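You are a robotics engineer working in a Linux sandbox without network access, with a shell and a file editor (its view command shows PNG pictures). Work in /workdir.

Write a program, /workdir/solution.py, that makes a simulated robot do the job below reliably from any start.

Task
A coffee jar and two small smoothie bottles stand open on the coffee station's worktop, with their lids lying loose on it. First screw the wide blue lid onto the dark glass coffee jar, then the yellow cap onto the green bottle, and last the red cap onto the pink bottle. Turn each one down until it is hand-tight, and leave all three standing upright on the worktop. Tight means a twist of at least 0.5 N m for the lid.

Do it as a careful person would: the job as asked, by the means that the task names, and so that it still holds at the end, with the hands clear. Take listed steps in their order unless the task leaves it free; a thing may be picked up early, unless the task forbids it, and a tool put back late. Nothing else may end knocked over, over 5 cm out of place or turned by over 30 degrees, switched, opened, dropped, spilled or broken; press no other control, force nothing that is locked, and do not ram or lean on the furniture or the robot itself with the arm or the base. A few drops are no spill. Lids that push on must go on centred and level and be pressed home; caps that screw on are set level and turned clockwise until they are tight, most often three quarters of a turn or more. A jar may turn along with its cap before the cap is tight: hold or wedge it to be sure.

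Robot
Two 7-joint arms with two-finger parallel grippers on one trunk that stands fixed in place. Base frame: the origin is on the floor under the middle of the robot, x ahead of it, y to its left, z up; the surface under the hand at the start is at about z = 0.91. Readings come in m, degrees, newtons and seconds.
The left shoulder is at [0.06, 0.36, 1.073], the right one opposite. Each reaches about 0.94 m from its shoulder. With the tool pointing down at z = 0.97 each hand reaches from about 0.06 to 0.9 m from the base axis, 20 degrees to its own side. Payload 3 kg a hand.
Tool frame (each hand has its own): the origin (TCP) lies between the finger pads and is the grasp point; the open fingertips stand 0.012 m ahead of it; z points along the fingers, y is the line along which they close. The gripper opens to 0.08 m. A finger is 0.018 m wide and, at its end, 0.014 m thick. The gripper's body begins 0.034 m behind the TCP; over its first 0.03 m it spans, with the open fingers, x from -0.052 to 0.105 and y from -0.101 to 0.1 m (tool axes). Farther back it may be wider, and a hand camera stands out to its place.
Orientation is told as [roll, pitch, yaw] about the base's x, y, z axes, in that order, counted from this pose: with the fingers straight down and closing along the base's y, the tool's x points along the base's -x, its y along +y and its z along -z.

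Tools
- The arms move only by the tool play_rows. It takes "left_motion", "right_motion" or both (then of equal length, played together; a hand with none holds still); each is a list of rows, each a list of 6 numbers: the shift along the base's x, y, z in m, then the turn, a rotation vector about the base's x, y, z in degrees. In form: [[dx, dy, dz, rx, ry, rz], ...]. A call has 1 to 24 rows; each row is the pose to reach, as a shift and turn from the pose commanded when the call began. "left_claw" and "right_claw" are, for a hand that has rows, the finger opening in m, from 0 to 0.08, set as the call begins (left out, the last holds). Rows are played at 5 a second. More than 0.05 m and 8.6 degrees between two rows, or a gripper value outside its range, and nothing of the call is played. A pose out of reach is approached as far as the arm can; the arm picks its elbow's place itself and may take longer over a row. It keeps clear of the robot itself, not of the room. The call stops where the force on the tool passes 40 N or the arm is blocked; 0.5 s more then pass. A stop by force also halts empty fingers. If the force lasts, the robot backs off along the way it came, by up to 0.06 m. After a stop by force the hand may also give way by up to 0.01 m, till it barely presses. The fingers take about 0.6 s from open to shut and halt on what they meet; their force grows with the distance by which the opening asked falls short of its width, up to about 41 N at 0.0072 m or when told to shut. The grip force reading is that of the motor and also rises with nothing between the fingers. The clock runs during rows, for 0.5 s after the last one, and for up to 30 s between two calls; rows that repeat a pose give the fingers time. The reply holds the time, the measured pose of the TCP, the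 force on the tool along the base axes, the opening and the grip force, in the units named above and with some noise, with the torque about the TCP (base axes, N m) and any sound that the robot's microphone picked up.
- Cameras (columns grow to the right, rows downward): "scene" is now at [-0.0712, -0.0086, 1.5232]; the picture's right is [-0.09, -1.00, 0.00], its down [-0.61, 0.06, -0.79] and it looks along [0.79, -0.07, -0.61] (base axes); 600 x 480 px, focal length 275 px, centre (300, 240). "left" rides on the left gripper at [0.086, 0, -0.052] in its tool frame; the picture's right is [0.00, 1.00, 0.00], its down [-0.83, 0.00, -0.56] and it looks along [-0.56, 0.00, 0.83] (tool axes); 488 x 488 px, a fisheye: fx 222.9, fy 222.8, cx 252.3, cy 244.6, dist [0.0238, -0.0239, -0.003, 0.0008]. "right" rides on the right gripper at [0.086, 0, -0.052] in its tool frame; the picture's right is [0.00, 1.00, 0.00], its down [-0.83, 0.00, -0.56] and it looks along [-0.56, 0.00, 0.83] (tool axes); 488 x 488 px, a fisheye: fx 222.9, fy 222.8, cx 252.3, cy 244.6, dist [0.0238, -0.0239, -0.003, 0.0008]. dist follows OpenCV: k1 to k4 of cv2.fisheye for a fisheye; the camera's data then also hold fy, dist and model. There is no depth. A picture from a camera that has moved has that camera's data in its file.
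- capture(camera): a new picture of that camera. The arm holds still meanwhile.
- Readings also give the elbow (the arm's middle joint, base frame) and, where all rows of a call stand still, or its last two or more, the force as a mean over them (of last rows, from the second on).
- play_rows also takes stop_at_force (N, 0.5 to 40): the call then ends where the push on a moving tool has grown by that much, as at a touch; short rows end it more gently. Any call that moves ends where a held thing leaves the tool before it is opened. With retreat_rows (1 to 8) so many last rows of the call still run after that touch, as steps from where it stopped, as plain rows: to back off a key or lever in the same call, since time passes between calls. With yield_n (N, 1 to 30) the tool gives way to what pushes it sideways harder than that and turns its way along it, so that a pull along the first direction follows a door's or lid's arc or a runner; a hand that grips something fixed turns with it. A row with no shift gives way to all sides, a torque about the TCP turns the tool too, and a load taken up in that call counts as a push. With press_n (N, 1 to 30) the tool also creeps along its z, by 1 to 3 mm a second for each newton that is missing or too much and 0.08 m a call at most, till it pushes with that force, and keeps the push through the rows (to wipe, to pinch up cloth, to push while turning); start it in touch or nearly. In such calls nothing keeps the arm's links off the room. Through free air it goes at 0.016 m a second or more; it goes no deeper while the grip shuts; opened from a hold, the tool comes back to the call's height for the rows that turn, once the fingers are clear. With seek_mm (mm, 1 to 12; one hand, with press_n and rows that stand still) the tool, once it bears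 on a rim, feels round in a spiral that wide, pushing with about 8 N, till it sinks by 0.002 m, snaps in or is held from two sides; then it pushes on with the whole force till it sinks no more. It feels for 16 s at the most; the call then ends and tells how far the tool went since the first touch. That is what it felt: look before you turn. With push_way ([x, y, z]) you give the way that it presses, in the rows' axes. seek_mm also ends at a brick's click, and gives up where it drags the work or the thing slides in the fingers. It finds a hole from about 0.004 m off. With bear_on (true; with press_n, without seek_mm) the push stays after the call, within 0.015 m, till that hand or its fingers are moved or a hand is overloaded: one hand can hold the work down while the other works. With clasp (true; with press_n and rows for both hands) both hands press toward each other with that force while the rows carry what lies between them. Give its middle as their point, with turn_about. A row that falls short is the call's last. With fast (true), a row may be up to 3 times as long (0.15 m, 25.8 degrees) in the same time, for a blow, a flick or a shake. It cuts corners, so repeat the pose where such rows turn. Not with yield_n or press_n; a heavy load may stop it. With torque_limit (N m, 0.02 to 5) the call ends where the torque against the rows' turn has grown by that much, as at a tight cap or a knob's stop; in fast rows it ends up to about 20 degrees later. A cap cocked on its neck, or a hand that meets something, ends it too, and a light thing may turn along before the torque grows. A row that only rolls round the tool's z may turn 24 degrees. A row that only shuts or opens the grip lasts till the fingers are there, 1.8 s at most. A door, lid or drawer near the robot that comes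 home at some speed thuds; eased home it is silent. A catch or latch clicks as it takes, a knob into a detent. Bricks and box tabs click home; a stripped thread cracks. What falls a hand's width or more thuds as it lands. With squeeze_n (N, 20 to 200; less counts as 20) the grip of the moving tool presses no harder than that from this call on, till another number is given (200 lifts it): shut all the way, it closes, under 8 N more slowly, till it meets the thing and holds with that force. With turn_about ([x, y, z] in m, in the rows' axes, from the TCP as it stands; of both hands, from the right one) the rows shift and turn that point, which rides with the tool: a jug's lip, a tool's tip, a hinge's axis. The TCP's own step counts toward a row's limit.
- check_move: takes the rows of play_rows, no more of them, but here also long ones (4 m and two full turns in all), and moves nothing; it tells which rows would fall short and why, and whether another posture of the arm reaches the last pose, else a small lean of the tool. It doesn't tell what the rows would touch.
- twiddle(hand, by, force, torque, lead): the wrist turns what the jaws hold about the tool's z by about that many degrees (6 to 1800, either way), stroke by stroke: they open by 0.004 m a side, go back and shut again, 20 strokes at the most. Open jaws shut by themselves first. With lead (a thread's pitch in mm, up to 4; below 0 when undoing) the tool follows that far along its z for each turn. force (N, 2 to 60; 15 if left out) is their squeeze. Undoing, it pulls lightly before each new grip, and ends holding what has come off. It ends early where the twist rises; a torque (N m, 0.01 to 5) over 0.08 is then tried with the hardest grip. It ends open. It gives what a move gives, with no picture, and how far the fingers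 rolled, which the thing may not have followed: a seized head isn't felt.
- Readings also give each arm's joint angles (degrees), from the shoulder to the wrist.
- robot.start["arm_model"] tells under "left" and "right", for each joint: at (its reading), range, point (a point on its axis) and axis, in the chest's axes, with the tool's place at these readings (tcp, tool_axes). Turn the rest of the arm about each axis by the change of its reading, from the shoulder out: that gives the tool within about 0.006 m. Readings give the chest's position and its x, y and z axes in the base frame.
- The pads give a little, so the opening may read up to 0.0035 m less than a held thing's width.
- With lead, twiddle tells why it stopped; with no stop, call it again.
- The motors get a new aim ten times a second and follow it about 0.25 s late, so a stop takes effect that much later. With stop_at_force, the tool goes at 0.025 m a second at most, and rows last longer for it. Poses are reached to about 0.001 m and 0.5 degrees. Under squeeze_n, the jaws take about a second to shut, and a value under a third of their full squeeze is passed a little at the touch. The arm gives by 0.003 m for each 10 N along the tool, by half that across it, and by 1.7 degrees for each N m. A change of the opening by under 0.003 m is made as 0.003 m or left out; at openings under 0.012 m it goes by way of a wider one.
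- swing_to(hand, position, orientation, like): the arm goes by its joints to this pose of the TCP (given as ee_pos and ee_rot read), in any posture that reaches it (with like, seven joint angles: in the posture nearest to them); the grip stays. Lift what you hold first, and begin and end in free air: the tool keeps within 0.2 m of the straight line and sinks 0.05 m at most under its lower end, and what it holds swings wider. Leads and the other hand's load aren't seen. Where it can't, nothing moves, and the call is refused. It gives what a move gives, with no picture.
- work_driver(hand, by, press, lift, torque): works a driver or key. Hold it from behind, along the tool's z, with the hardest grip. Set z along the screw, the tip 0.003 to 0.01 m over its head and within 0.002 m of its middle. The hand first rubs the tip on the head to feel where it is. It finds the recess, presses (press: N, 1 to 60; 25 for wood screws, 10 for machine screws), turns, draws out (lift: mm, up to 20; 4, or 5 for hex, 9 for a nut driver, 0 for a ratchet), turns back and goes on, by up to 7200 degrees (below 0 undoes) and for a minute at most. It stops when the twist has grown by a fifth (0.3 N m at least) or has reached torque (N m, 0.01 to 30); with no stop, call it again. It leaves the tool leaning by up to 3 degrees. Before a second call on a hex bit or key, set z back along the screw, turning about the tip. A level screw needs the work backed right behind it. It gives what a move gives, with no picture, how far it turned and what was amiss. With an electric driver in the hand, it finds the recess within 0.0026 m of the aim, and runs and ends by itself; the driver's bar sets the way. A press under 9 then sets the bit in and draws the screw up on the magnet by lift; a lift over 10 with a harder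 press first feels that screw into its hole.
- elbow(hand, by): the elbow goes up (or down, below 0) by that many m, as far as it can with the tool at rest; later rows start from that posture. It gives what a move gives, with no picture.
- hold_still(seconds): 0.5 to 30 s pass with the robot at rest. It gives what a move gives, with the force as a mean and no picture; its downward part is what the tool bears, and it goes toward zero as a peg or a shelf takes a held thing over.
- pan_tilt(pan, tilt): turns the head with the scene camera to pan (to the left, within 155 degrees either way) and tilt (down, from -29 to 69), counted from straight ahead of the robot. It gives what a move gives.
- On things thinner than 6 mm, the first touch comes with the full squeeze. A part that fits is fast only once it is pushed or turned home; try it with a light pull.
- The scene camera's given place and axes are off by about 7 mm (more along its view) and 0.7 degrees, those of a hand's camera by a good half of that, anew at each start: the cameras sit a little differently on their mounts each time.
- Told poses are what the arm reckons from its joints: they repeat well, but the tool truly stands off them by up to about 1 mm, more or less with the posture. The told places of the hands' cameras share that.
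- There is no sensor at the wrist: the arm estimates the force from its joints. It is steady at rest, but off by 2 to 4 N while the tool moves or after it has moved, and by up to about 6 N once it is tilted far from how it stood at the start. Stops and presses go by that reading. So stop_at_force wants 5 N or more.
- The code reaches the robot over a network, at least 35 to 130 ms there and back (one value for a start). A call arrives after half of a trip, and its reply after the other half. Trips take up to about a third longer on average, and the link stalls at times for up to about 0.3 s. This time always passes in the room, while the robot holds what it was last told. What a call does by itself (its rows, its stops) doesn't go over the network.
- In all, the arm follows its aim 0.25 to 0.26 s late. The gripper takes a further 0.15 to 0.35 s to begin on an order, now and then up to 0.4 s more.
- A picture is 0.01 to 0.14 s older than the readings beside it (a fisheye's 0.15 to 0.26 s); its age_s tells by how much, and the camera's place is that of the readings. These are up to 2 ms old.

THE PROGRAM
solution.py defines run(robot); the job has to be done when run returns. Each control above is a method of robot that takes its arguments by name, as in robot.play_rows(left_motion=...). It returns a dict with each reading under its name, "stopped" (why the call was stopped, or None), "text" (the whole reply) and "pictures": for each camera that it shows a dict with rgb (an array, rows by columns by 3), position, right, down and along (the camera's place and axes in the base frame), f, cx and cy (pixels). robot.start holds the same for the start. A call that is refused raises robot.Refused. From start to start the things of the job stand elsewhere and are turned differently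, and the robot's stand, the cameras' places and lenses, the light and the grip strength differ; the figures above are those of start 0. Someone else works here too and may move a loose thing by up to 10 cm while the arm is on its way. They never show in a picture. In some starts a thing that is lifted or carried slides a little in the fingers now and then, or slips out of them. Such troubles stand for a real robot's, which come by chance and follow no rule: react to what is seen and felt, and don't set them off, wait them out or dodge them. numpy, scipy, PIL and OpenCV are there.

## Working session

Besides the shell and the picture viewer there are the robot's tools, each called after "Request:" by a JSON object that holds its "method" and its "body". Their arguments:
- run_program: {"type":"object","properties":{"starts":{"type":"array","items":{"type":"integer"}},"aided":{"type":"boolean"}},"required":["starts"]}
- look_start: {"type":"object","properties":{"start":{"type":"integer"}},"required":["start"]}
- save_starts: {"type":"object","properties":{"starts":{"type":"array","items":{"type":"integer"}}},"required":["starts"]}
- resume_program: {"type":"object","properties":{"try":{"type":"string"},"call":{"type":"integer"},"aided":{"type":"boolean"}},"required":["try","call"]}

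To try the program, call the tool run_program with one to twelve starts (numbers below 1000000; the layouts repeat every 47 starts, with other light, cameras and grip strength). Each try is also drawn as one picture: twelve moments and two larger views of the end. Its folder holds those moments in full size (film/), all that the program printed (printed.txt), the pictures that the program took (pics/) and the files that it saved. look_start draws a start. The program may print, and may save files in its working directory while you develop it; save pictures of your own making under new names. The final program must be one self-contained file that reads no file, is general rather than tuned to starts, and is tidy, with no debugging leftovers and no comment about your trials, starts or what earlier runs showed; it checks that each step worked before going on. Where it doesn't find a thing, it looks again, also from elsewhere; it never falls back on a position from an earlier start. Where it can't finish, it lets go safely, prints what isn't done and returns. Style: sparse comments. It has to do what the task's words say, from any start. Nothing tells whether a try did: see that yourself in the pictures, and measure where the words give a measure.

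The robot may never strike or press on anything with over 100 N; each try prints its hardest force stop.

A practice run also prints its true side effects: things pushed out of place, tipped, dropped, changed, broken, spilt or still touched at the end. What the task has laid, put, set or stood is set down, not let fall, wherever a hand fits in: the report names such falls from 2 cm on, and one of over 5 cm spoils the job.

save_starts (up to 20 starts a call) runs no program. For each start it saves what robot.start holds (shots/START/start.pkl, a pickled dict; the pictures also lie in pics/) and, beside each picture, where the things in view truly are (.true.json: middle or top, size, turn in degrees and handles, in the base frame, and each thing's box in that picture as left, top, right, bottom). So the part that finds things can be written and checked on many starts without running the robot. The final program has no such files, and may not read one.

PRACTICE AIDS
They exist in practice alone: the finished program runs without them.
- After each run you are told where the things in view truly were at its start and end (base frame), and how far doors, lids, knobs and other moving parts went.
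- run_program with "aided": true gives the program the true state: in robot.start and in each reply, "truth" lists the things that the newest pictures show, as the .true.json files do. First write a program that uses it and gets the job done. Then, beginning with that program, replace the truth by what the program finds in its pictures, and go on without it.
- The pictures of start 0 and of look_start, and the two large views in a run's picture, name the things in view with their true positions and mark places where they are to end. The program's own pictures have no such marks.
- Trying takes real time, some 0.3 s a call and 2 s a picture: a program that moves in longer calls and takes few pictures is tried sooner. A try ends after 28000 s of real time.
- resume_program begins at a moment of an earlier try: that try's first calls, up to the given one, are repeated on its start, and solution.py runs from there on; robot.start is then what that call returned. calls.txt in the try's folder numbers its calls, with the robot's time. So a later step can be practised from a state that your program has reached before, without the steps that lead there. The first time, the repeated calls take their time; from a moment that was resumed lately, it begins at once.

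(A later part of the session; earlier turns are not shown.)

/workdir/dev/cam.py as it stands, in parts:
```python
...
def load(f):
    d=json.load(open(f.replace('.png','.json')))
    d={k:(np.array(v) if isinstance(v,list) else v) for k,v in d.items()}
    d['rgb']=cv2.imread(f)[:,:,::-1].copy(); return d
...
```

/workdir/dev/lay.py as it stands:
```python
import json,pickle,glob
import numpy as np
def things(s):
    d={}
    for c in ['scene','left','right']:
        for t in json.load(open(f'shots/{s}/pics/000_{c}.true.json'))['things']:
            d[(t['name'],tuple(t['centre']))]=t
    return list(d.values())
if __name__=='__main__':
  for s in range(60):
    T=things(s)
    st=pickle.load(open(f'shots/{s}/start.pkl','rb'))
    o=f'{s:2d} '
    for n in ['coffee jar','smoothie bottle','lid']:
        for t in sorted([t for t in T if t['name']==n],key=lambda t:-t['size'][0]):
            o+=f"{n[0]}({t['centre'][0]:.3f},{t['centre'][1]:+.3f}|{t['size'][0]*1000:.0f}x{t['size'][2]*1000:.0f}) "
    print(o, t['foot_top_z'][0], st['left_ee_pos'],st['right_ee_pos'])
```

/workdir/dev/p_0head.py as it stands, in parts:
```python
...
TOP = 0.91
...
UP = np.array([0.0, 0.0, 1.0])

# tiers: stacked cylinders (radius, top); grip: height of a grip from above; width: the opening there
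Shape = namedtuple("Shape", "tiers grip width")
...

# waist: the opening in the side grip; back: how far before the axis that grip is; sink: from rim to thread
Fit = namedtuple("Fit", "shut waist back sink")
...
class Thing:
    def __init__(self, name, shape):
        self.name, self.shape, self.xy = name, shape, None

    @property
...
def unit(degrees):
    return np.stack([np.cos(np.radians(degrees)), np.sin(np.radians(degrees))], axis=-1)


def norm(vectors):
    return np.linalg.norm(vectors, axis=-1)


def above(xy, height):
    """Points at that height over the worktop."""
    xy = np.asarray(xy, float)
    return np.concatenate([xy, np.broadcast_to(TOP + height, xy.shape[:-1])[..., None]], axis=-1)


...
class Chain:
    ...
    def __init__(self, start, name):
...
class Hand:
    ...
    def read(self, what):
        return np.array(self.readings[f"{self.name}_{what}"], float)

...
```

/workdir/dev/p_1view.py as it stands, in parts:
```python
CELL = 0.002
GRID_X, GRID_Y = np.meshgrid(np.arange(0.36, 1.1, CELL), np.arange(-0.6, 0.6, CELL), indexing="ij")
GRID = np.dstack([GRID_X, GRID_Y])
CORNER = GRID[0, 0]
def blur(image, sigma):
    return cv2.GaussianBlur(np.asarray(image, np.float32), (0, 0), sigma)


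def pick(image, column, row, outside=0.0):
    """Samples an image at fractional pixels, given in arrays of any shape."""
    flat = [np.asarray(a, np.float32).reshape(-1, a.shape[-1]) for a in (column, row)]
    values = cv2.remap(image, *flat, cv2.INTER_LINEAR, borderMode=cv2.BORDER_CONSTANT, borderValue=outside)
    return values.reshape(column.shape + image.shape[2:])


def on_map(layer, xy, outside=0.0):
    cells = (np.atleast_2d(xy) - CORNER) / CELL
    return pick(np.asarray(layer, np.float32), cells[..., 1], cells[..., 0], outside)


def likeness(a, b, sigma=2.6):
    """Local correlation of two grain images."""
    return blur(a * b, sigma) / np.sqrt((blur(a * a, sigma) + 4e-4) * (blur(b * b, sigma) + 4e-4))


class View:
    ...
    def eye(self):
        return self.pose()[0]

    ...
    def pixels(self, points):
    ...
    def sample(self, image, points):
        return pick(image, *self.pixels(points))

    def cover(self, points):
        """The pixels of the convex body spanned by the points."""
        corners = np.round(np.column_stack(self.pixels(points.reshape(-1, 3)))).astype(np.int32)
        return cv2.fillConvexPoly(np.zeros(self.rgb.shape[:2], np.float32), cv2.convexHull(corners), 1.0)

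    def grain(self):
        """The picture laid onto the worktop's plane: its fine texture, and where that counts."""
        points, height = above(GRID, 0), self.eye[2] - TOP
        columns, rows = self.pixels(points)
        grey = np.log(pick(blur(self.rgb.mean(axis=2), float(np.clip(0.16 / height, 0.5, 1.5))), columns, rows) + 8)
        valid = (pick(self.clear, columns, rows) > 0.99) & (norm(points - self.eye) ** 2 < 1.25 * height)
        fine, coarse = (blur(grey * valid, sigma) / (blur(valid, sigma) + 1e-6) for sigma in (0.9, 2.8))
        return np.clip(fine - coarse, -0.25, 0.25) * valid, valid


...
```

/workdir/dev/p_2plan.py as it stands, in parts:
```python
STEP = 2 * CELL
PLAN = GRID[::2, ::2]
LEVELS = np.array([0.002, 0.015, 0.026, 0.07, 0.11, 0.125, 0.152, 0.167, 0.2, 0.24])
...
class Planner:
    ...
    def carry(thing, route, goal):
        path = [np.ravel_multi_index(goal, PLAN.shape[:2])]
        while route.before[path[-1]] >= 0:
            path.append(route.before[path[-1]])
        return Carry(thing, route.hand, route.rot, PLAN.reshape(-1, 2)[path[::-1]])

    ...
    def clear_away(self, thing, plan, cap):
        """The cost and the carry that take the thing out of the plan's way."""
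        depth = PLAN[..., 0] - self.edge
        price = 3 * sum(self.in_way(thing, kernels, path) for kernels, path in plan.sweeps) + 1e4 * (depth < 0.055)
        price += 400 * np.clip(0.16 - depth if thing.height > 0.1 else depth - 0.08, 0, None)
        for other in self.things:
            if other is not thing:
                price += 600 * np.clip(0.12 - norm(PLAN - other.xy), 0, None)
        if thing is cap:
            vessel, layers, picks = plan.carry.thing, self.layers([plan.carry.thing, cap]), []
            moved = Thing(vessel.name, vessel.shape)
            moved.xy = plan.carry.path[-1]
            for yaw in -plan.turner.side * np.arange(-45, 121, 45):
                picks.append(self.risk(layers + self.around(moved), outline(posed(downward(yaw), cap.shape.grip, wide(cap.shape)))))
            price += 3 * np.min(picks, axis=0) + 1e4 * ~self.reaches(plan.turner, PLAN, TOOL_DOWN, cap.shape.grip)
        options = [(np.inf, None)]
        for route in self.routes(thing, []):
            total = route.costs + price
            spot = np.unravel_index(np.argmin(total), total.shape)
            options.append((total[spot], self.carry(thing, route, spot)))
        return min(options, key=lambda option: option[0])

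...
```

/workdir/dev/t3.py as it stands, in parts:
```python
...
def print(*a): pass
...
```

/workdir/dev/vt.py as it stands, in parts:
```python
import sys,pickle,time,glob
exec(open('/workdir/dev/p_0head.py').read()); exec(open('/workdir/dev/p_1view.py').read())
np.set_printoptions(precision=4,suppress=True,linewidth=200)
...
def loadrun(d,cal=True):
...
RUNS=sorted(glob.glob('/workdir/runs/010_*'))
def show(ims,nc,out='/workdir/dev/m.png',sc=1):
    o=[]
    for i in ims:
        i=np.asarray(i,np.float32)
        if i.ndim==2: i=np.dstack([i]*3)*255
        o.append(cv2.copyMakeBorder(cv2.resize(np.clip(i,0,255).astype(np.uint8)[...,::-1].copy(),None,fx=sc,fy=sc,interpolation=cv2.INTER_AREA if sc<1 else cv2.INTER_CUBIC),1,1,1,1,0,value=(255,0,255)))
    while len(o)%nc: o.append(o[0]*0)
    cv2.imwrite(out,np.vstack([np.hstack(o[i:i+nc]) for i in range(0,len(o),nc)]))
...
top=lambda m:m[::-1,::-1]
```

View /workdir/dev/m.png

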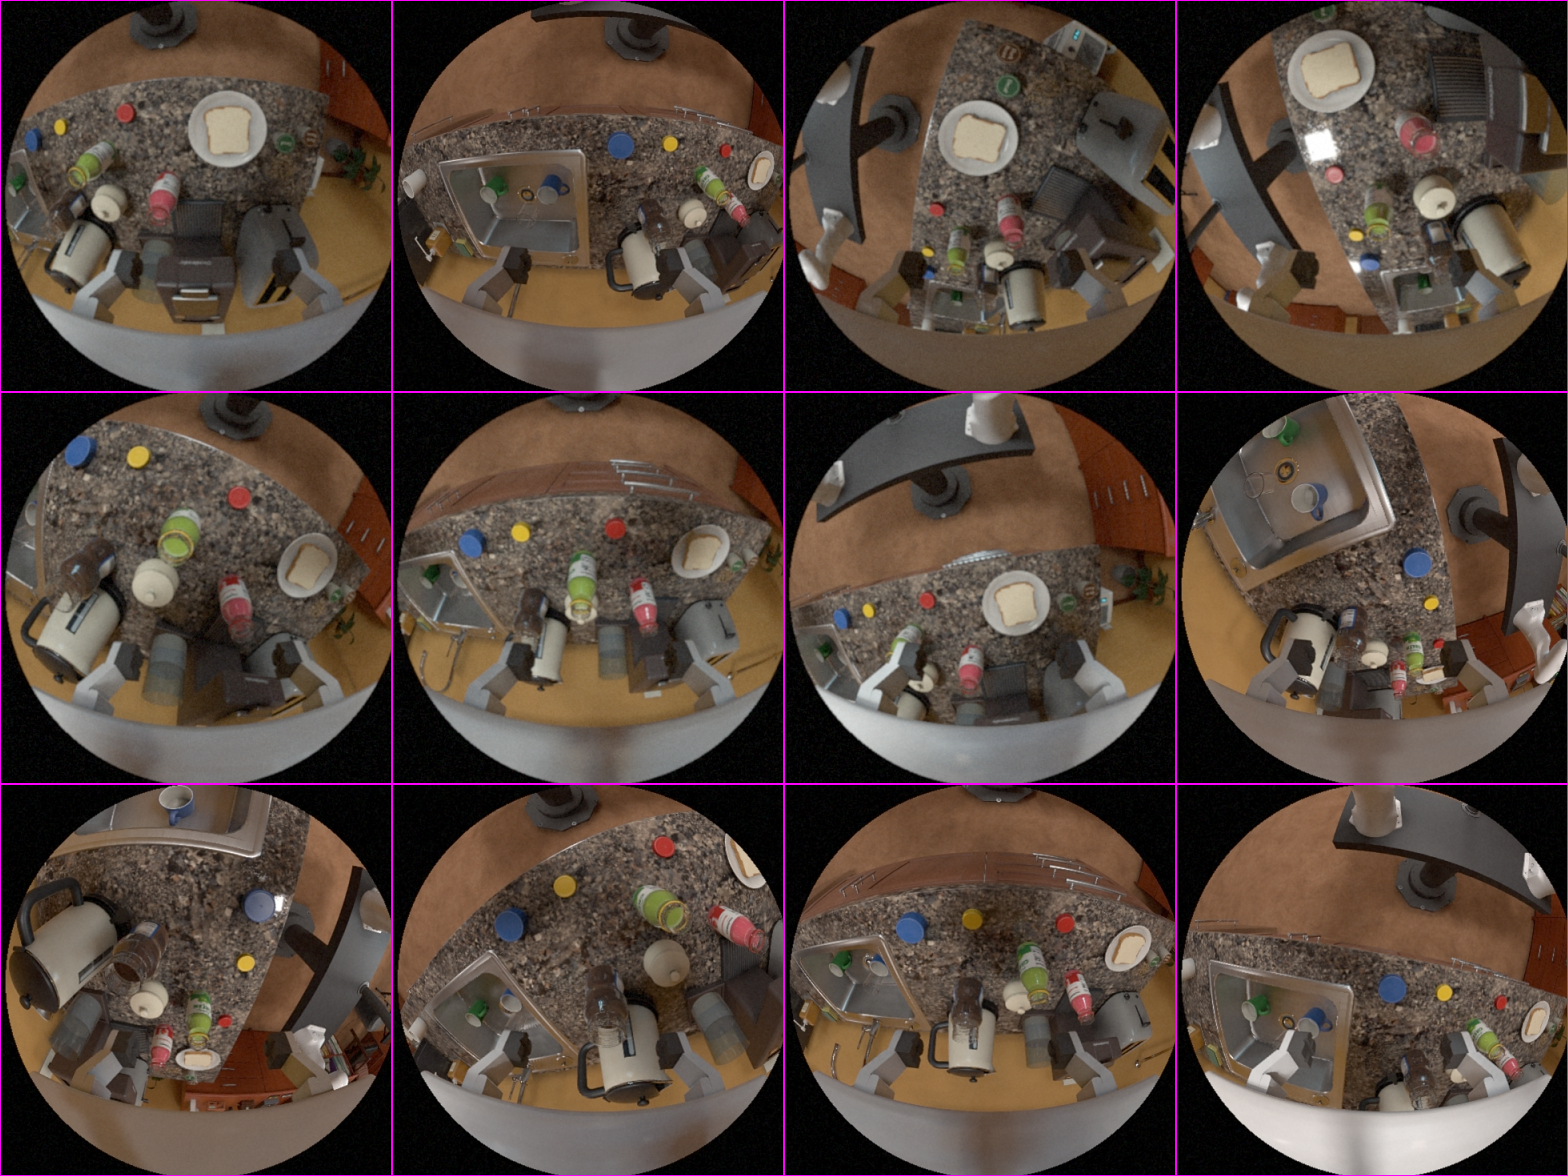

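```bash
cd /workdir && cat dev/x2.py; grep -n "def run" -A45 runs/010_start1/solution.py | head -70; cat dev/t3.py
```

```text
def run(robot):
    job = Job(robot)
    for hand in job.hands: job.park(hand)
    job.eyes.survey()
    L, R = job.hands
    green, cap = job.things[2], job.things[1]
    for hand, thing, lift, way in ((L, green, 0.005, [0.03, 0, 0]),) * 3:
      try:
        job.take(hand, thing, TOOL_DOWN); p = hand.pos
        job.T('took', hand, thing)
        for k in range(9):
            s = hand.go(p + UP * lift + np.array(way) * (k % 2), TOOL_DOWN, step=0.006)
            job.T('carried %s' % s, hand, thing)
            if s: break
        hand.feel(p, step=0.003); job.T('carried down', hand, thing); hand.grip(wide(thing.shape))
      except Setback as e: print('SETBACK', e)
150:def run(robot):
151-    rd = dict(robot.start)
152-    H = {n: Hand(robot, rd, n) for n in SIDE}
153-    views = []
154-    def keep(n, pic, truth, tag):
155-        views.append(dict(cam=n, pic=pic, truth=truth, tag=tag, rd={k: v for k, v in rd.items() if k not in ('pictures', 'arm_model', 'truth')}))
156-    def snap(n, tag):
157-        r = robot.capture(camera=n); keep(n, r['pictures'][n], r.get('truth'), tag); return r
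158-    for n in SIDE: keep(n, robot.start['pictures'][n], robot.start.get('truth'), 'start')
159-    P = [(0.64, 0.33, 1.23, -70, 0), (0.69, 0.17, 1.21, -100, 0), (0.66, 0.07, 1.19, 25, 0), (0.50, 0.06, 1.20, 0, 15), (0.54, 0.26, 1.24, -10, -20)]
160-    def pose(h, p): return np.array([p[0], h.side * p[1], p[2]]), downward(h.side * p[3], p[4])
161-    for h in H.values():
162-        print(h.go([0.45, h.side * 0.45, 1.25], downward(0)))
163-    for h in H.values():
164-        for p in P:
165-            s = h.go(*pose(h, p)); snap(h.name, 'survey')
166-            if s: print(h.name, p, s)
167-        h.go([0.45, h.side * 0.45, 1.25], downward(0))
168-    T = {}
169-    for v in views:
170-        for t in v['truth']:
171-            if t['name'] in ('lid', 'coffee jar', 'smoothie bottle'): T[tuple(t['centre'])] = t
172-    print(len(T), sorted(T))
173-    for c, t in sorted(T.items(), key=lambda kv: kv[0][1]):
174-        h = H['left' if c[1] > 0.0 else 'right']
175-        o = H['right' if c[1] > 0.0 else 'left']
176-        if abs(o.pos[1]) < 0.44: o.follow([(np.array([0.55, o.pos[1], 1.2]), downward(0)), (np.array([0.45, o.side * 0.45, 1.25]), downward(0))])
177-        lean = 0 if t['name'] == 'lid' else 20
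178-        p = np.array([c[0], c[1], 1.115]); R = downward(0, lean)
179-        while h.chain.slack(p, R) < 0.01 and lean < 45: lean += 5; R = downward(0, lean)
180-        s = h.follow([(np.array([min(h.pos[0], 0.58), h.pos[1], 1.17]), R), (np.array([min(c[0], 0.58), c[1], 1.17]), R), (p + [-0.03, 0, 0.04], R)])
181-        r = snap(h.name, 'far ' + t['name'])
182-        s = h.go(p, R)
183-        r = snap(h.name, 'near ' + t['name'])
184-        now = {tuple(t['centre']) for t in r['truth'] if t['name'] in ('lid', 'coffee jar', 'smoothie bottle')}
185-        if s or now - set(T): print(t['name'], c, s, 'NEW', now - set(T))
186-    pickle.dump(dict(views=views, start={k: v for k, v in robot.start.items() if k != 'pictures'}), open('views.pkl', 'wb'))
import sys,pickle,time,json
for f in ('p_0head','p_1view','p_2plan','truthmap'): exec(open(f'/workdir/dev/{f}.py').read())
sys.path.insert(0,'/workdir/dev'); import os; os.chdir('/workdir')
from lay import things as TT
_p=print
def print(*a): pass
class R: pass
def setup(s):
    T=TT(s); r=R(); r.start=pickle.load(open(f'shots/{s}/start.pkl','rb'))
    lid=[t for t in T if t['name']=='lid' and t['size'][0]>.05][0]['centre']
    edge=lid[0]-0.075; dy=lid[1]+0.22
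    b=sorted([t['centre'] for t in T if t['name']=='smoothie bottle'],key=lambda c:c[1])
    th=[Thing(n,sh) for n,sh in (('jar',JAR),('lid',LID),('green',BOTTLE),('yellow',CAP),('pink',BOTTLE),('red',CAP))]
    for t,c in zip(th,([t for t in T if t['name']=='coffee jar'][0]['centre'],lid,b[0],(edge+.065,dy-.09),b[1],(edge+.065,dy+.1))): t.xy=np.array(c[:2])
    return [Hand(r,r.start,n) for n in SIDE],th,edge,dy
if __name__=='__main__':
  for s in eval(sys.argv[1]):
    H,th,edge,dy=setup(s); hull=true_hull(edge,dy); t0=time.time(); o=''
    live=list(th)
    try:
      for v,c in zip(th[::2],th[1::2]):
        for k in range(6):
            P=Planner(H,live,hull,edge); plan,first=P.next_step(v,c)
            if first is None: break
            o+=f' mv {first.thing.name}({first.path[-1][0]-edge:.2f},{first.path[-1][1]-dy:.2f})'; first.thing.xy=first.path[-1]
        v.xy=plan.carry.path[-1]; v.shape=FITS[v.shape].shut; live.remove(c)
        o+=f' | {v.name}{plan.cost:.0f} {plan.carry.hand.name[0]}{np.degrees(np.arccos(-plan.carry.rot[2,2])):.0f}{plan.turner.name[0]}({v.xy[0]-edge:.3f},{v.xy[1]-dy:.2f})'
    except Setback as e: o+=' FAIL '+str(e)
    _p(s,o,'%.0fs'%(time.time()-t0),flush=True)
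```

```bash
cd /workdir && python - <<'E'
s=open('dev/p_0head.py').read()
old=s[s.index('# tiers: stacked'):s.index('# waist:')]
new='''# tiers: stacked cylinders (radius, top); grip: height of a grip from above; width: the opening there;
# profile: (height, radius) from the bottom up
Shape = namedtuple("Shape", "tiers grip width profile")
JAR_BODY = ((0, 0.033), (0.006, 0.0365), (0.062, 0.0367), (0.085, 0.04), (0.11, 0.04), (0.131, 0.03))
BOTTLE_BODY = ((0, 0.025), (0.004, 0.028), (0.085, 0.028), (0.12, 0.018), (0.126, 0.017), (0.127, 0.02), (0.134, 0.02))
JAR = Shape(((0.040, 0.125), (0.031, 0.163)), 0.152, 0.060, (*JAR_BODY, (0.163, 0.03)))
BOTTLE = Shape(((0.028, 0.11), (0.021, 0.148)), 0.146, 0.034, (*BOTTLE_BODY, (0.135, 0.017), (0.148, 0.017)))
LID = Shape(((0.033, 0.026),), 0.018, 0.0652, ((0, 0.033), (0.026, 0.033)))
CAP = Shape(((0.0205, 0.015),), 0.0138, 0.0394, ((0, 0.0205), (0.015, 0.0205)))
SHUT_JAR = Shape(((0.040, 0.125), (0.033, 0.167)), 0.159, 0.0652, (*JAR_BODY, (0.14, 0.03), (0.141, 0.033), (0.167, 0.033)))
SHUT_BOTTLE = Shape(((0.028, 0.11), (0.021, 0.152)), 0.148, 0.0394, (*BOTTLE_BODY, (0.137, 0.0205), (0.152, 0.0205)))

# hue: in degrees, give or take spread; saturation: at least; brightness: at most, as a share of the worktop's
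Tint = namedtuple("Tint", "hue spread saturation brightness")
DARK, GREEN, PINK = Tint(15, 16, 0.22, 0.68), Tint(75, 20, 0.4, 99), Tint(-4, 11, 0.4, 99)
BLUE, YELLOW, RED = Tint(220, 15, 0.4, 99), Tint(44, 10, 0.65, 99), Tint(2, 8, 0.65, 99)

'''
s=s.replace(old,new)
s=s.replace('''    def __init__(self, name, shape):
        self.name, self.shape, self.xy = name, shape, None
''','''    def __init__(self, name, shape, tint, xy=None):
        self.name, self.shape, self.tint, self.xy = name, shape, tint, xy
''')
open('dev/p_0head.py','w').write(s)
s=open('dev/p_2plan.py').read()
s=s.replace('''            moved = Thing(vessel.name, vessel.shape)
            moved.xy = plan.carry.path[-1]
''','''            moved = Thing(vessel.name, vessel.shape, vessel.tint, plan.carry.path[-1])
''')
open('dev/p_2plan.py','w').write(s)
E
cat > dev/t14.py <<'E'
exec(open('/workdir/dev/t9.py').read().rsplit("if __na"+"me__",1)[0])
SH={'coffee jar':JAR,'green bottle':BOTTLE,'pink bottle':BOTTLE,'blue lid':LID,'yellow cap':CAP,'red cap':CAP}
def rings(shape,xy,n=40):
    z=np.linspace(0,shape.profile[-1][0],n); r=np.interp(z,*np.transpose(shape.profile))
    return z,r
def contour(view,shape,xy):
    z,r=rings(shape,xy,60)
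    k=1/(1-z/(view.eye[2]-TOP))
    middles=view.eye[:2]+(xy-view.eye[:2])*k[:,None]; ways=unit(np.arange(0,360,2.))
    shadows=middles[:,None]+(r*k)[:,None,None]*ways
    i,j=np.nonzero((r*k-norm(shadows[:,:,None]-middles)).max(-1)<1e-5)
    order=np.argsort(np.arctan2(*(shadows[i,j]-middles[30]).T)); i,j=i[order],j[order]
    pts=np.c_[xy+r[i,None]*ways[j],TOP+z[i]]
    length=np.cumsum(np.minimum(norm(np.diff(np.column_stack(view.pixels(pts)),axis=0)),3))
    even=np.searchsorted(length,np.arange(length[-1]//8*8))
    return pts[even],np.c_[ways[j][even],0*even]
def evidence(v,shape,xy,shifts,clear):
    pts,ways=contour(v,shape,xy)
    px=lambda p:np.stack(v.pixels(p),-1)
    base=px(pts); t=px(pts+1e-3*np.cross(ways,UP))-base; t/=norm(t)[:,None]
    n=t[:,::-1]*[1,-1]; out=n*((px(pts+1e-3*ways)-base)*n).sum(1)[:,None]; n=out/(norm(out)[:,None]+1e-9)
    mm=np.maximum(norm(px(pts+1e-3*ways)-base),0)[:,None]*n
    q=px(pts+np.c_[shifts,0*shifts[:,0]][:,None])
    at=lambda im,p:pick(im,p[...,0],p[...,1])
    ok=at(cv2.erode(clear,np.ones((9,9))),base[None])[0]>.99
    col=np.log(blur(v.rgb,.8)+12); im=np.log(blur(v.rgb.mean(2),.8)+10)
    d=(at(col,q+n)-at(col,q-n)).reshape(len(shifts),-1,8,3).mean(2); m=d.mean(-1)
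    seg=8*(np.sqrt(np.hypot(m,2*norm(d-m[...,None]))+.05)*ok.reshape(-1,8).min(1)).sum(1)
    gx,gy=cv2.Sobel(im,-1,1,0)/8,cv2.Sobel(im,-1,0,1)/8; e=gx*gx+gy*gy+.03**2
    T=np.dstack([(gx*gx-gy*gy)/e,2*gx*gy/e]); n2=np.c_[n[:,0]**2-n[:,1]**2,2*n[:,0]*n[:,1]]
    ori=[((at(T,q-o*mm)*n2).sum(-1)*ok).sum(1) for o in range(4)]
    f=lambda o:np.log(abs(at(im,o+1.5*t)-at(im,o-1.5*t))+.04)
    var=sum(((f(q+d*mm)-f(q-d*mm))*ok).sum(1) for d in (1,2,3,4,5))/5
    return np.array([seg,ori[0],np.mean(ori,0),var])/ok.size, ok.sum()
def grid(r,s):
    g=np.arange(-r,r+1e-6,s); return np.stack(np.meshgrid(g,g,indexing='ij'),-1).reshape(-1,2)
if __name__=='__main__':
  G1,G2=grid(.024,.0015),grid(.005,.0004); R={}
  for d in RUNS:
    D,m,V=loadrun(d); t0=time.time()
    for n,xy in D['true'].items():
        S=[v for v in V if v.tag in('start','survey') and norm(v.eye-above(xy,SH[n].profile[-1][0]))<0.45]
        N=[v for v in V if v.tag.split()[0] in('far','near') and norm(np.array(v.rd[v.cam+'_ee_pos'][:2])-xy)<0.035]
        def ev(v,G):
            c=v.clear.copy()
            for o,p in D['true'].items():
                if o!=n and norm(p-v.eye[:2])<norm(xy-v.eye[:2]): c*=1-v.cover(contour(v,SH[o],p)[0])
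            return evidence(v,SH[n],xy,G,c)
        R[d,n]=[[[ev(v,G) for v in W] for G in (G1,G2)] for W in (S,N[:1],N[1:2])]
    print(d,time.time()-t0)
  pickle.dump(R,open('/tmp/ev.pkl','wb'))
E
python dev/t14.py && cat > /tmp/b.py <<'E'
exec(open('/workdir/dev/t14.py').read().rsplit("if __na"+"me__",1)[0])
R=pickle.load(open('/tmp/ev.pkl','rb')); G1,G2=grid(.024,.0015),grid(.005,.0004)
for w in ((1,0,0,0),(1,1,0,0),(1,1,0,1),(1,0,1,1),(0,0,1,1),(2,.5,.5,1),(0,1,0,1)):
  print('W',w)
  for grp in (['coffee jar'],['green bottle','pink bottle'],['blue lid'],['yellow cap','red cap']):
    E=[];C=[]
    for d in RUNS:
      tot=lambda L:sum(np.array(w)@e*n for e,n in L)
      com=np.mean([G2[np.argmax(sum(e[0]*k for e,k in R[d,n][0][1]))] for n in SH if n!='coffee jar'],0)
      for n in grp:
        E.append([G2[np.argmax(tot(r[1]))]-com for r in R[d,n]]); C.append([norm(G1[np.argmax(tot(r[0]))]-com)>.005 for r in R[d,n]])
    E=np.array(E).reshape(len(E),-1)*1000
    print('  %-12s'%grp[0],'mean',E.mean(0).round(1),'sd',E.std(0).round(1),'max',abs(E).max(0).round(1),'gross',np.sum(C,0))
E
python /tmp/b.py
```

```text
/workdir/runs/010_start1 11.628472566604614
/workdir/runs/010_start14 9.529000520706177
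/workdir/runs/010_start17 12.581272840499878
/workdir/runs/010_start2 13.05174732208252
/workdir/runs/010_start28 14.067886352539062
/workdir/runs/010_start29 15.704440832138062
/workdir/runs/010_start3 14.781286001205444
/workdir/runs/010_start9 13.142888069152832
W (1, 0, 0, 0)
  coffee jar   mean [ 0.3 -0.9  2.2  0.7 -0.1  0.7] sd [2.1 1.3 2.1 2.1 2.  1.3] max [4.  3.1 4.8 4.2 3.5 2.5] gross [0 2 0]
  green bottle mean [-0.4  0.3  0.2  0.8  0.6  1.2] sd [0.5 0.4 1.7 0.8 2.  0.9] max [1.7 1.3 4.  2.6 4.4 3. ] gross [0 0 1]
  blue lid     mean [ 0.2 -0.1  0.8  0.6  0.3  0.4] sd [0.4 0.3 1.5 0.7 0.9 0.6] max [0.8 0.7 3.1 1.8 1.6 1. ] gross [0 0 0]
  yellow cap   mean [ 0.3 -0.3  0.3  0.2  0.6  0.2] sd [0.4 0.3 1.2 0.8 1.  0.9] max [1.2 0.7 2.6 2.1 2.  2.5] gross [0 0 0]
W (1, 1, 0, 0)
  coffee jar   mean [ 0.1 -0.8  1.9  1.3 -0.2  0.9] sd [2.3 1.5 1.9 1.3 1.5 0.6] max [4.4 3.5 4.8 3.8 3.1 2.1] gross [0 2 0]
  green bottle mean [0.2 0.4 0.7 0.7 0.6 1.2] sd [0.4 0.5 1.6 1.  1.7 0.9] max [1.1 1.7 3.6 2.2 4.4 2.6] gross [0 0 1]
  blue lid     mean [ 0.1  0.1  1.5  0.1 -0.1 -0.3] sd [0.5 0.3 1.2 0.8 1.2 0.7] max [0.8 0.6 3.5 1.4 2.2 1.9] gross [0 0 0]
  yellow cap   mean [-0.2  0.1 -0.8  0.6 -0.5  0.7] sd [0.6 0.4 1.3 0.9 1.3 1. ] max [1.4 1.3 2.4 2.2 2.6 3.7] gross [0 0 0]
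W (1, 1, 0, 1)
  coffee jar   mean [-0.7 -0.7  0.7  1.7 -0.9  0.9] sd [1.8 1.1 2.  1.1 1.6 0.7] max [4.8 2.3 5.2 3.8 2.8 2.1] gross [0 1 0]
  green bottle mean [0.2 0.4 0.3 0.6 0.2 1.1] sd [0.4 0.4 1.4 0.9 1.4 0.7] max [1.1 1.3 3.1 2.2 3.  2.2] gross [0 0 0]
  blue lid     mean [-0.2  0.2  0.8  0.4 -0.2  0.2] sd [0.7 0.4 1.3 0.7 1.1 0.7] max [1.4 1.  2.4 1.8 2.2 1.1] gross [0 0 0]
  yellow cap   mean [ 0.   0.  -0.  -0.  -0.   0.2] sd [0.6 0.4 1.4 0.9 1.1 1. ] max [1.2 0.9 2.4 1.8 1.8 2.9] gross [0 0 0]
W (1, 0, 1, 1)
  coffee jar   mean [-0.2  0.1  0.1  1.4 -2.2  0.8] sd [1.4 0.6 2.5 0.9 1.1 0.6] max [3.2 1.1 5.2 3.  3.6 1.8] gross [0 1 0]
  green bottle mean [-0.1  0.3  0.3  0.6  0.2  1.1] sd [0.6 0.5 2.  1.  1.5 0.8] max [1.3 1.  4.3 2.2 3.  2.6] gross [0 0 0]
  blue lid     mean [-0.1  0.3  0.9  0.8  0.2  0.7] sd [0.6 0.4 1.4 0.7 1.  0.5] max [1.  1.  2.7 2.2 1.6 1.3] gross [0 0 0]
  yellow cap   mean [ 0.  -0.   0.4 -0.2  0.5 -0.1] sd [0.7 0.3 1.3 0.8 0.8 1. ] max [1.2 0.6 2.6 1.7 1.6 2.1] gross [0 0 0]
W (0, 0, 1, 1)
  coffee jar   mean [-0.2  0.3 -1.   1.6 -2.   0.9] sd [1.6 0.8 1.7 1.2 1.4 1. ] max [3.2 1.7 4.  3.8 4.  2.2] gross [0 1 0]
  green bottle mean [ 0.   0.3 -0.   0.6  0.2  1.1] sd [0.8 0.6 2.  1.1 1.5 0.8] max [1.7 1.4 4.3 2.2 3.1 2.5] gross [0 0 0]
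  blue lid     mean [-0.2  0.4  0.8  0.9  0.2  0.8] sd [0.5 0.4 1.4 0.6 1.  0.6] max [1.  1.  2.6 2.2 1.6 1.4] gross [0 0 0]
  yellow cap   mean [-0.1  0.2  0.4 -0.2  0.5 -0.2] sd [0.8 0.4 1.3 0.8 0.7 1. ] max [1.4 1.3 2.6 1.4 1.6 2.1] gross [0 0 0]
W (2, 0.5, 0.5, 1)
  coffee jar   mean [ 0.2 -0.   0.7  1.8 -1.8  0.7] sd [1.3 1.  2.  1.1 1.  0.5] max [2.6 1.8 5.2 3.8 3.2 1.4] gross [0 1 0]
  green bottle mean [-0.   0.4  0.2  0.6  0.2  1.1] sd [0.6 0.4 1.5 0.9 1.4 0.9] max [1.3 1.3 3.5 2.2 3.  2.6] gross [0 0 1]
  blue lid     mean [-0.1  0.2  0.9  0.6  0.2  0.4] sd [0.5 0.4 1.3 0.7 1.  0.6] max [0.9 1.  2.7 1.8 1.8 1. ] gross [0 0 0]
  yellow cap   mean [ 0.1 -0.1  0.4 -0.1  0.3  0.1] sd [0.6 0.3 1.3 0.8 0.9 1. ] max [1.2 0.5 2.6 1.7 1.6 2.5] gross [0 0 0]
W (0, 1, 0, 1)
  coffee jar   mean [-0.7 -0.7  0.7  1.9 -1.1  0.9] sd [1.8 1.1 1.9 1.  2.2 0.7] max [4.8 2.3 5.2 3.8 4.8 2.1] gross [0 0 0]
  green bottle mean [0.3 0.4 0.3 0.6 0.2 1.1] sd [0.5 0.5 1.4 0.9 1.4 0.7] max [1.1 1.3 3.1 2.2 3.  2.2] gross [0 0 0]
  blue lid     mean [-0.4  0.2  1.   0.4 -0.3 -0. ] sd [0.8 0.4 1.  0.8 1.3 0.7] max [1.8 1.  2.4 1.8 2.6 1.5] gross [0 0 0]
  yellow cap   mean [ 0.   0.1 -0.1 -0.1 -0.5  0.4] sd [0.9 0.5 1.6 1.1 1.3 1.2] max [1.9 1.3 3.2 2.1 3.  3.7] gross [0 0 0]
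```

```bash
cd /workdir && cat > dev/p_3eyes.py <<'E'


# x, y to the hand's own side, height, yaw to its own side, lean
SURVEY = ((0.64, 0.33, 0.32, -70, 0), (0.69, 0.17, 0.30, -100, 0), (0.66, 0.07, 0.28, 25, 0),
          (0.50, 0.06, 0.29, 0, 15), (0.54, 0.26, 0.33, -10, -20))
SURVEY_SHIFTS = ((0, 0), (-0.03, 0.04), (-0.02, -0.04))
RUN = 8


def ramp(values, low, high):
    return np.clip((values - low) / (high - low), 0, 1).astype(np.float32)


def disc(outer, inner=-1.0):
    distance = STEP * np.hypot(*np.indices((41, 41)) - 20)
    kernel = np.float32((distance <= outer) & (distance > inner))
    return kernel / kernel.sum()


def square(reach, step):
    line = np.arange(-reach, reach + step / 2, step)
    return np.array(list(itertools.product(line, line, [0])))


def contour(view, thing):
    """Points a pixel apart on the thing's outline as the view sees it, and the way outward at each."""
    heights = np.linspace(0, thing.height, 60)
    radii = np.interp(heights, *np.transpose(thing.shape.profile))
    scale = 1 / (1 - heights / (view.eye[2] - TOP))
    middles, ways = (thing.xy - view.eye[:2]) * scale[:, None], unit(np.arange(0, 360, 2))
    shadows = middles[:, None] + (radii * scale)[:, None, None] * ways
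    rim = (radii * scale - norm(shadows[:, :, None] - middles)).max(axis=-1) < 1e-5
    i, j = np.array(np.nonzero(rim))[:, np.argsort(np.arctan2(*(shadows[rim] - middles[30]).T))]
    points = above(thing.xy + radii[i, None] * ways[j], heights[i])
    length = np.cumsum(np.minimum(norm(np.diff(np.column_stack(view.pixels(points)), axis=0)), 3))
    even = np.searchsorted(length, np.arange(max(1, length[-1] // RUN) * RUN))
    return points[even], np.c_[ways[j[even]], 0 * even]


def unhidden(view, others):
    return view.clear * np.prod([1 - view.cover(contour(view, other)[0]) for other in others], axis=0, dtype=np.float32)


def outline_evidence(view, thing, shifts, others):
    """How well the picture shows the thing's outline, for each shift of the thing."""
    def project(points):
        return np.stack(view.pixels(points), axis=-1)

    def at(image, pixels):
        return pick(image, pixels[..., 0], pixels[..., 1])

    points, ways = contour(view, thing)
    base, pixels = project(points), project(points + shifts[:, None])
    along, outward = project(points + 0.001 * np.cross(ways, UP)) - base, project(points + 0.001 * ways) - base
    along /= norm(along)[:, None]
    across = along[:, ::-1] * [1, -1]
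    millimetre = across * (np.sign((outward * across).sum(axis=1)) * norm(outward))[:, None]
    nearer = [other for other in others if norm(other.xy - view.eye[:2]) < norm(thing.xy - view.eye[:2])]
    counts = at(cv2.erode(unhidden(view, nearer), np.ones((9, 9))), base[None])[0] > 0.99
    colour, grey = np.log(blur(view.rgb, 0.8) + 12), np.log(blur(view.rgb.mean(axis=2), 0.8) + 10)

    # a step in colour, steady along the outline
    steps = (at(colour, pixels + across) - at(colour, pixels - across)).reshape(len(shifts), -1, RUN, 3).mean(axis=2)
    strength = np.hypot(steps.mean(axis=2), 2 * norm(steps - steps.mean(axis=2, keepdims=True)))
    score = np.repeat(np.sqrt(strength + 0.05), RUN, axis=1)
    # lines that run with the outline, on it and just inside
    gx, gy = cv2.Sobel(grey, -1, 1, 0) / 8, cv2.Sobel(grey, -1, 0, 1) / 8
    lines = np.dstack([gx * gx - gy * gy, 2 * gx * gy]) / (gx * gx + gy * gy + 9e-4)[..., None]
    doubled = np.c_[across[:, 0] ** 2 - across[:, 1] ** 2, 2 * across[:, 0] * across[:, 1]]
    score += sum((at(lines, pixels - k * millimetre) * doubled).sum(axis=2) for k in range(4)) / 4
    # the worktop's speckle outside and none inside
    for k in (1, 2, 3, 4, 5, -1, -2, -3, -4, -5):
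        beside = pixels + k * millimetre
        score += np.sign(k) * np.log(abs(at(grey, beside + 1.5 * along) - at(grey, beside - 1.5 * along)) + 0.04) / 5
    return (score * counts).sum(axis=1)


def refine(views, thing, others, reach):
    """Moves the thing, within that reach, to where its outline fits the views best."""
    for shifts in (square(reach, 0.0015), square(0.002, 0.0004)):
        score = sum(outline_evidence(view, thing, shifts, others) for view in views)
        thing.xy = thing.xy + shifts[np.argmax(score), :2]


class Chart:
    """The worktop as several views show it: its grain, its front edge and how high things on it may be."""

    def __init__(self, views):
        grains, valid = (np.array(part, np.float32) for part in zip(*[view.grain() for view in views]))
        weights = valid
        for _ in range(3):
            total, count = (grains * weights).sum(axis=0), weights.sum(axis=0)
            alike = valid * [likeness(grain, (total - grain * weight) / (count - weight + 0.2))
                             for grain, weight in zip(grains, weights)]
            weights = np.clip((alike - 0.3) / 0.5, 0.02, 1) * valid
        self.grain = total / (count + 0.2)
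        speckle = cv2.cornerMinEigenVal(self.grain, 11)
        speckled = speckle > 0.3 * np.median(speckle[count > 2])
        bare = [self.plain(view, fit) & speckled for view, fit in zip(views, alike)]
        self.known = np.any(bare, axis=0)
        middle = abs(GRID_Y[0]) < 0.3
        self.edge = np.median(GRID_X[np.argmax(blur(self.known, 3)[:, middle] > 0.5, axis=0), 0])
        self.heights = np.full(GRID_X.shape, 0.3, np.float32)
        for height in np.r_[LEVELS[:0:-1], 0.09, 0.05, 0]:
            free = sum(on_map(ground, view.eye[:2] + (GRID - view.eye[:2]) / (1 - height / (view.eye[2] - TOP)))
                       for view, ground in zip(views, bare)) > 0.5
            self.heights[free] = np.minimum(self.heights[free], height)
        self.heights = cv2.medianBlur(self.heights, 5)

    @staticmethod
    def plain(view, alike):
        """Where the view shows the bare worktop."""
        colour = np.log(blur(view.sample(view.rgb, above(GRID, 0)), 3) + 4)
        colour -= np.median(colour[alike >= min(0.75, alike.max())], axis=0)
        light = colour.mean(axis=2, keepdims=True)
        return (alike > 0.6) & (norm(colour - light) < 0.2) & (light[..., 0] < 0.6)

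    def tinted(self, view, tint):
        """How much each pixel has that colour."""
        points = above(GRID[self.known][None, ::20], 0)
        seen = view.sample(view.clear, points) > 0.99
        light = np.median(view.sample(blur(view.rgb, 3), points)[seen], axis=0).max()
        hue, saturation, value = cv2.split(cv2.cvtColor(blur(view.rgb, 1.0) + 2, cv2.COLOR_RGB2HSV))
        return (ramp(tint.spread - abs((hue - tint.hue + 180) % 360 - 180), -3, 3)
                * ramp(saturation - tint.saturation, -0.07, 0.07) * ramp(tint.brightness - value / light, -0.12, 0.12))

    def spot(self, views, thing, height, others):
        """Where the thing's colour best forms a disc at that height: (score, place)."""
        points, score, count = above(PLAN, height), 0, 1
        inside, around = disc(0.88 * thing.radius), disc(thing.radius + 0.02, thing.radius + 0.004)
        for view in views:
            counts = view.sample(unhidden(view, others), points) * (norm(points - view.eye) < 0.65)
            score += cv2.filter2D(counts * view.sample(self.tinted(view, thing.tint), points), -1, inside - 0.6 * around)
            count += cv2.filter2D(counts, -1, inside)
        score = score / count * (PLAN[..., 0] > self.edge)
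        if thing.tint is DARK:
            tall = np.float32(self.heights[::2, ::2] > 0.06)
            score *= 2.5 * np.clip(cv2.filter2D(tall, -1, disc(0.032) - disc(0.07, 0.05)), 0, 1)
        self.second = (score * (norm(PLAN - PLAN.reshape(-1, 2)[score.argmax()]) > 0.05)).max() #D
        return score.max(), PLAN.reshape(-1, 2)[score.argmax()]

    def shares(self, view, thing, others):
        """The shares of the thing's outline that are in sight, have its colour, and show the worktop instead."""
        inside = cv2.erode(view.cover(contour(view, thing)[0]), np.ones((5, 5)))
        sight = inside * unhidden(view, others)
        grain, valid = view.grain()
        known = (view.sample(sight, above(GRID, 0)) > 0.99) & valid & self.known
        return (sight.sum() / (inside.sum() + 1), (sight * self.tinted(view, thing.tint)).sum() / (sight.sum() + 1),
                (likeness(grain, self.grain)[known] > 0.6).sum() / (known.sum() + 200))

    def hull(self, things):
        """How high everything but the things may be."""
        hull = self.heights.copy()
        for thing in things:
            hull[norm(GRID - thing.xy) < thing.radius + 0.012] = 0
        depth = GRID_X - self.edge
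        hull = np.minimum(cv2.dilate(hull, np.ones((3, 3))), np.where(depth < 0.27, 0.11, 0.3))
        return np.where(depth < 0.004, 0.001, hull)
E
sed -i 's/def likeness(a, b, sigma=2.6)/def likeness(a, b, sigma=3.0)/; s/np.clip(fine - coarse, -0.25, 0.25)/np.clip(fine - coarse, -0.1, 0.1)/' dev/p_1view.py
cat > dev/t15.py <<'E'
exec(open('/workdir/dev/vt.py').read())
for f in ('p_2plan','p_3eyes'): exec(open(f'/workdir/dev/{f}.py').read())
def mk(): return {t.name:t for t in (Thing("green bottle",BOTTLE,GREEN),Thing("pink bottle",BOTTLE,PINK),Thing("coffee jar",JAR,DARK),Thing("blue lid",LID,BLUE),Thing("yellow cap",CAP,YELLOW),Thing("red cap",CAP,RED))}
def hullpic(h,T):
    im=cv2.applyColorMap((h/0.3*255).astype(np.uint8),cv2.COLORMAP_TURBO)[...,::-1].copy()
    for t in T:
        c=((t.xy-CORNER)/CELL).astype(int); cv2.circle(im,(c[1],c[0]),int(t.radius/CELL),(255,255,255),1)
    return top(im)[40:320,50:550]
if __name__=='__main__':
  ims=[]; out={}
  for d in RUNS:
    D,m,V=loadrun(d); t0=time.time()
    S=[v for v in V if v.tag in('start','survey')]
    C=Chart(S); T=mk(); found=[]; o='%s edge %.1f'%(d[-7:],1000*(C.edge-D['true']['blue lid'][0]+.075))
    for n,t in T.items():
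        sc,t.xy=C.spot(S,t,min(t.height,0.075),[f for f in found if f.height>.1]); e0=t.xy-D['true'][n]
        refine([v for v in S if norm(v.eye-above(t.xy,t.height))<.45],t,found,0.024 if t.tint is DARK else 0.012); found.append(t)
        o+=' | %s %.2f/%.2f %s%s'%(n[:3],sc,C.second,(e0*1000).round(),((t.xy-D['true'][n])*1000).round(1))
        if t.height<.1: o+=' top%.2f'%C.spot(S,t,0.16,[])[0]
    print(o,'%.0fs'%(time.time()-t0)); ims.append(hullpic(C.hull(found),found)); out[d]=(C,T)
  pickle.dump(out,open('/tmp/charts.pkl','wb'))
  show(ims,3)
E
python dev/t15.py
```

```text
_start1 edge -1.0 | gre 0.58/0.13 [ 5. -4.][ 0.5 -0.2] | pin 0.60/0.19 [9. 2.][1.1 0.5] | cof 0.77/0.18 [19. -5.][-0.5 -0.5] | blu 0.82/0.11 [-2.  2.][ 1.4 -0.3] top0.07 | yel 0.85/0.06 [0. 0.][ 1.1 -0.4] top0.08 | red 0.81/0.09 [ 0. -2.][ 1.5 -0.1] top0.06 12s
start14 edge -3.0 | gre 0.59/0.17 [ 4. -2.][0.3 0.3] | pin 0.63/0.26 [15.  3.][1.  0.7] | cof 0.70/0.12 [8. 1.][2.  0.2] | blu 0.80/0.13 [-2.  2.][ 1.  -0.6] top0.07 | yel 0.85/0.14 [0. 0.][ 0.8 -0.4] top0.20 | red 0.78/0.01 [0. 2.][ 0.8 -0.3] top0.07 11s
start17 edge -1.0 | gre 0.64/0.16 [ 5. -1.][-1.4  0.9] | pin 0.62/0.16 [12.  8.][-1.6  0.9] | cof 0.80/0.18 [9. 1.][0.4 1.4] | blu 0.76/0.17 [0. 2.][0.  0.9] top0.15 | yel 0.85/0.08 [-2.  4.][-0.9  0.6] top0.12 | red 0.79/0.09 [-2.  2.][0.6 1.7] top0.12 12s
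_start2 edge -3.0 | gre 0.64/0.12 [ 2. -3.][-0.6  0.4] | pin 0.62/0.16 [9. 3.][ 0.  -0.4] | cof 0.44/0.30 [ 5. -7.][-3.7  0.1] | blu 0.74/0.13 [-4.  2.][-0.6  0.9] top0.12 | yel 0.88/0.05 [-2.  0.][-1.3  0. ] top0.14 | red 0.82/0.13 [ 2. -2.][ 0.9 -0.1] top0.10 13s
start28 edge -3.0 | gre 0.60/0.14 [  3. -10.][-1.5 -1.4] | pin 0.62/0.11 [4. 3.][-1.6 -1.1] | cof 0.60/0.23 [5. 3.][-1. -3.] | blu 0.76/0.11 [-2.  0.][-1.6 -1.1] top0.07 | yel 0.84/0.10 [ 0. -2.][-1.9 -2. ] top0.18 | red 0.74/0.12 [ 0. -4.][ 0.  -1.8] top0.19 14s
start29 edge -3.0 | gre 0.59/0.06 [-2.  3.][-0.1  0.8] | pin 0.63/0.16 [5. 6.][-1.   0.7] | cof 0.74/0.24 [1. 4.][-1.3 -0.5] | blu 0.82/0.12 [-2.  2.][-2.   0.1] top0.12 | yel 0.83/0.08 [0. 0.][-1.5  0. ] top0.10 | red 0.69/0.02 [0. 2.][-0.4 -0.3] top0.19 15s
_start3 edge -1.0 | gre 0.60/0.09 [2. 2.][-0.6  0.9] | pin 0.61/0.10 [7. 3.][-0.9  0.7] | cof 0.58/0.26 [5. 2.][0.1 2. ] | blu 0.77/0.12 [2. 4.][0.1 1.4] top0.11 | yel 0.84/0.10 [0. 2.][-0.4  0.9] top0.17 | red 0.75/0.03 [0. 0.][0.  0.7] top0.13 14s
_start9 edge -3.0 | gre 0.57/0.09 [0. 2.][-0.8  1.6] | pin 0.62/0.14 [7. 2.][-0.5  1.3] | cof 0.74/0.24 [7. 4.][-0.5  1. ] | blu 0.75/0.13 [-2.  4.][-1.2  1.4] top0.11 | yel 0.85/0.15 [0. 2.][-1.9  0.9] top0.18 | red 0.76/0.06 [0. 0.][-0.7  1.5] top0.16 12s
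```

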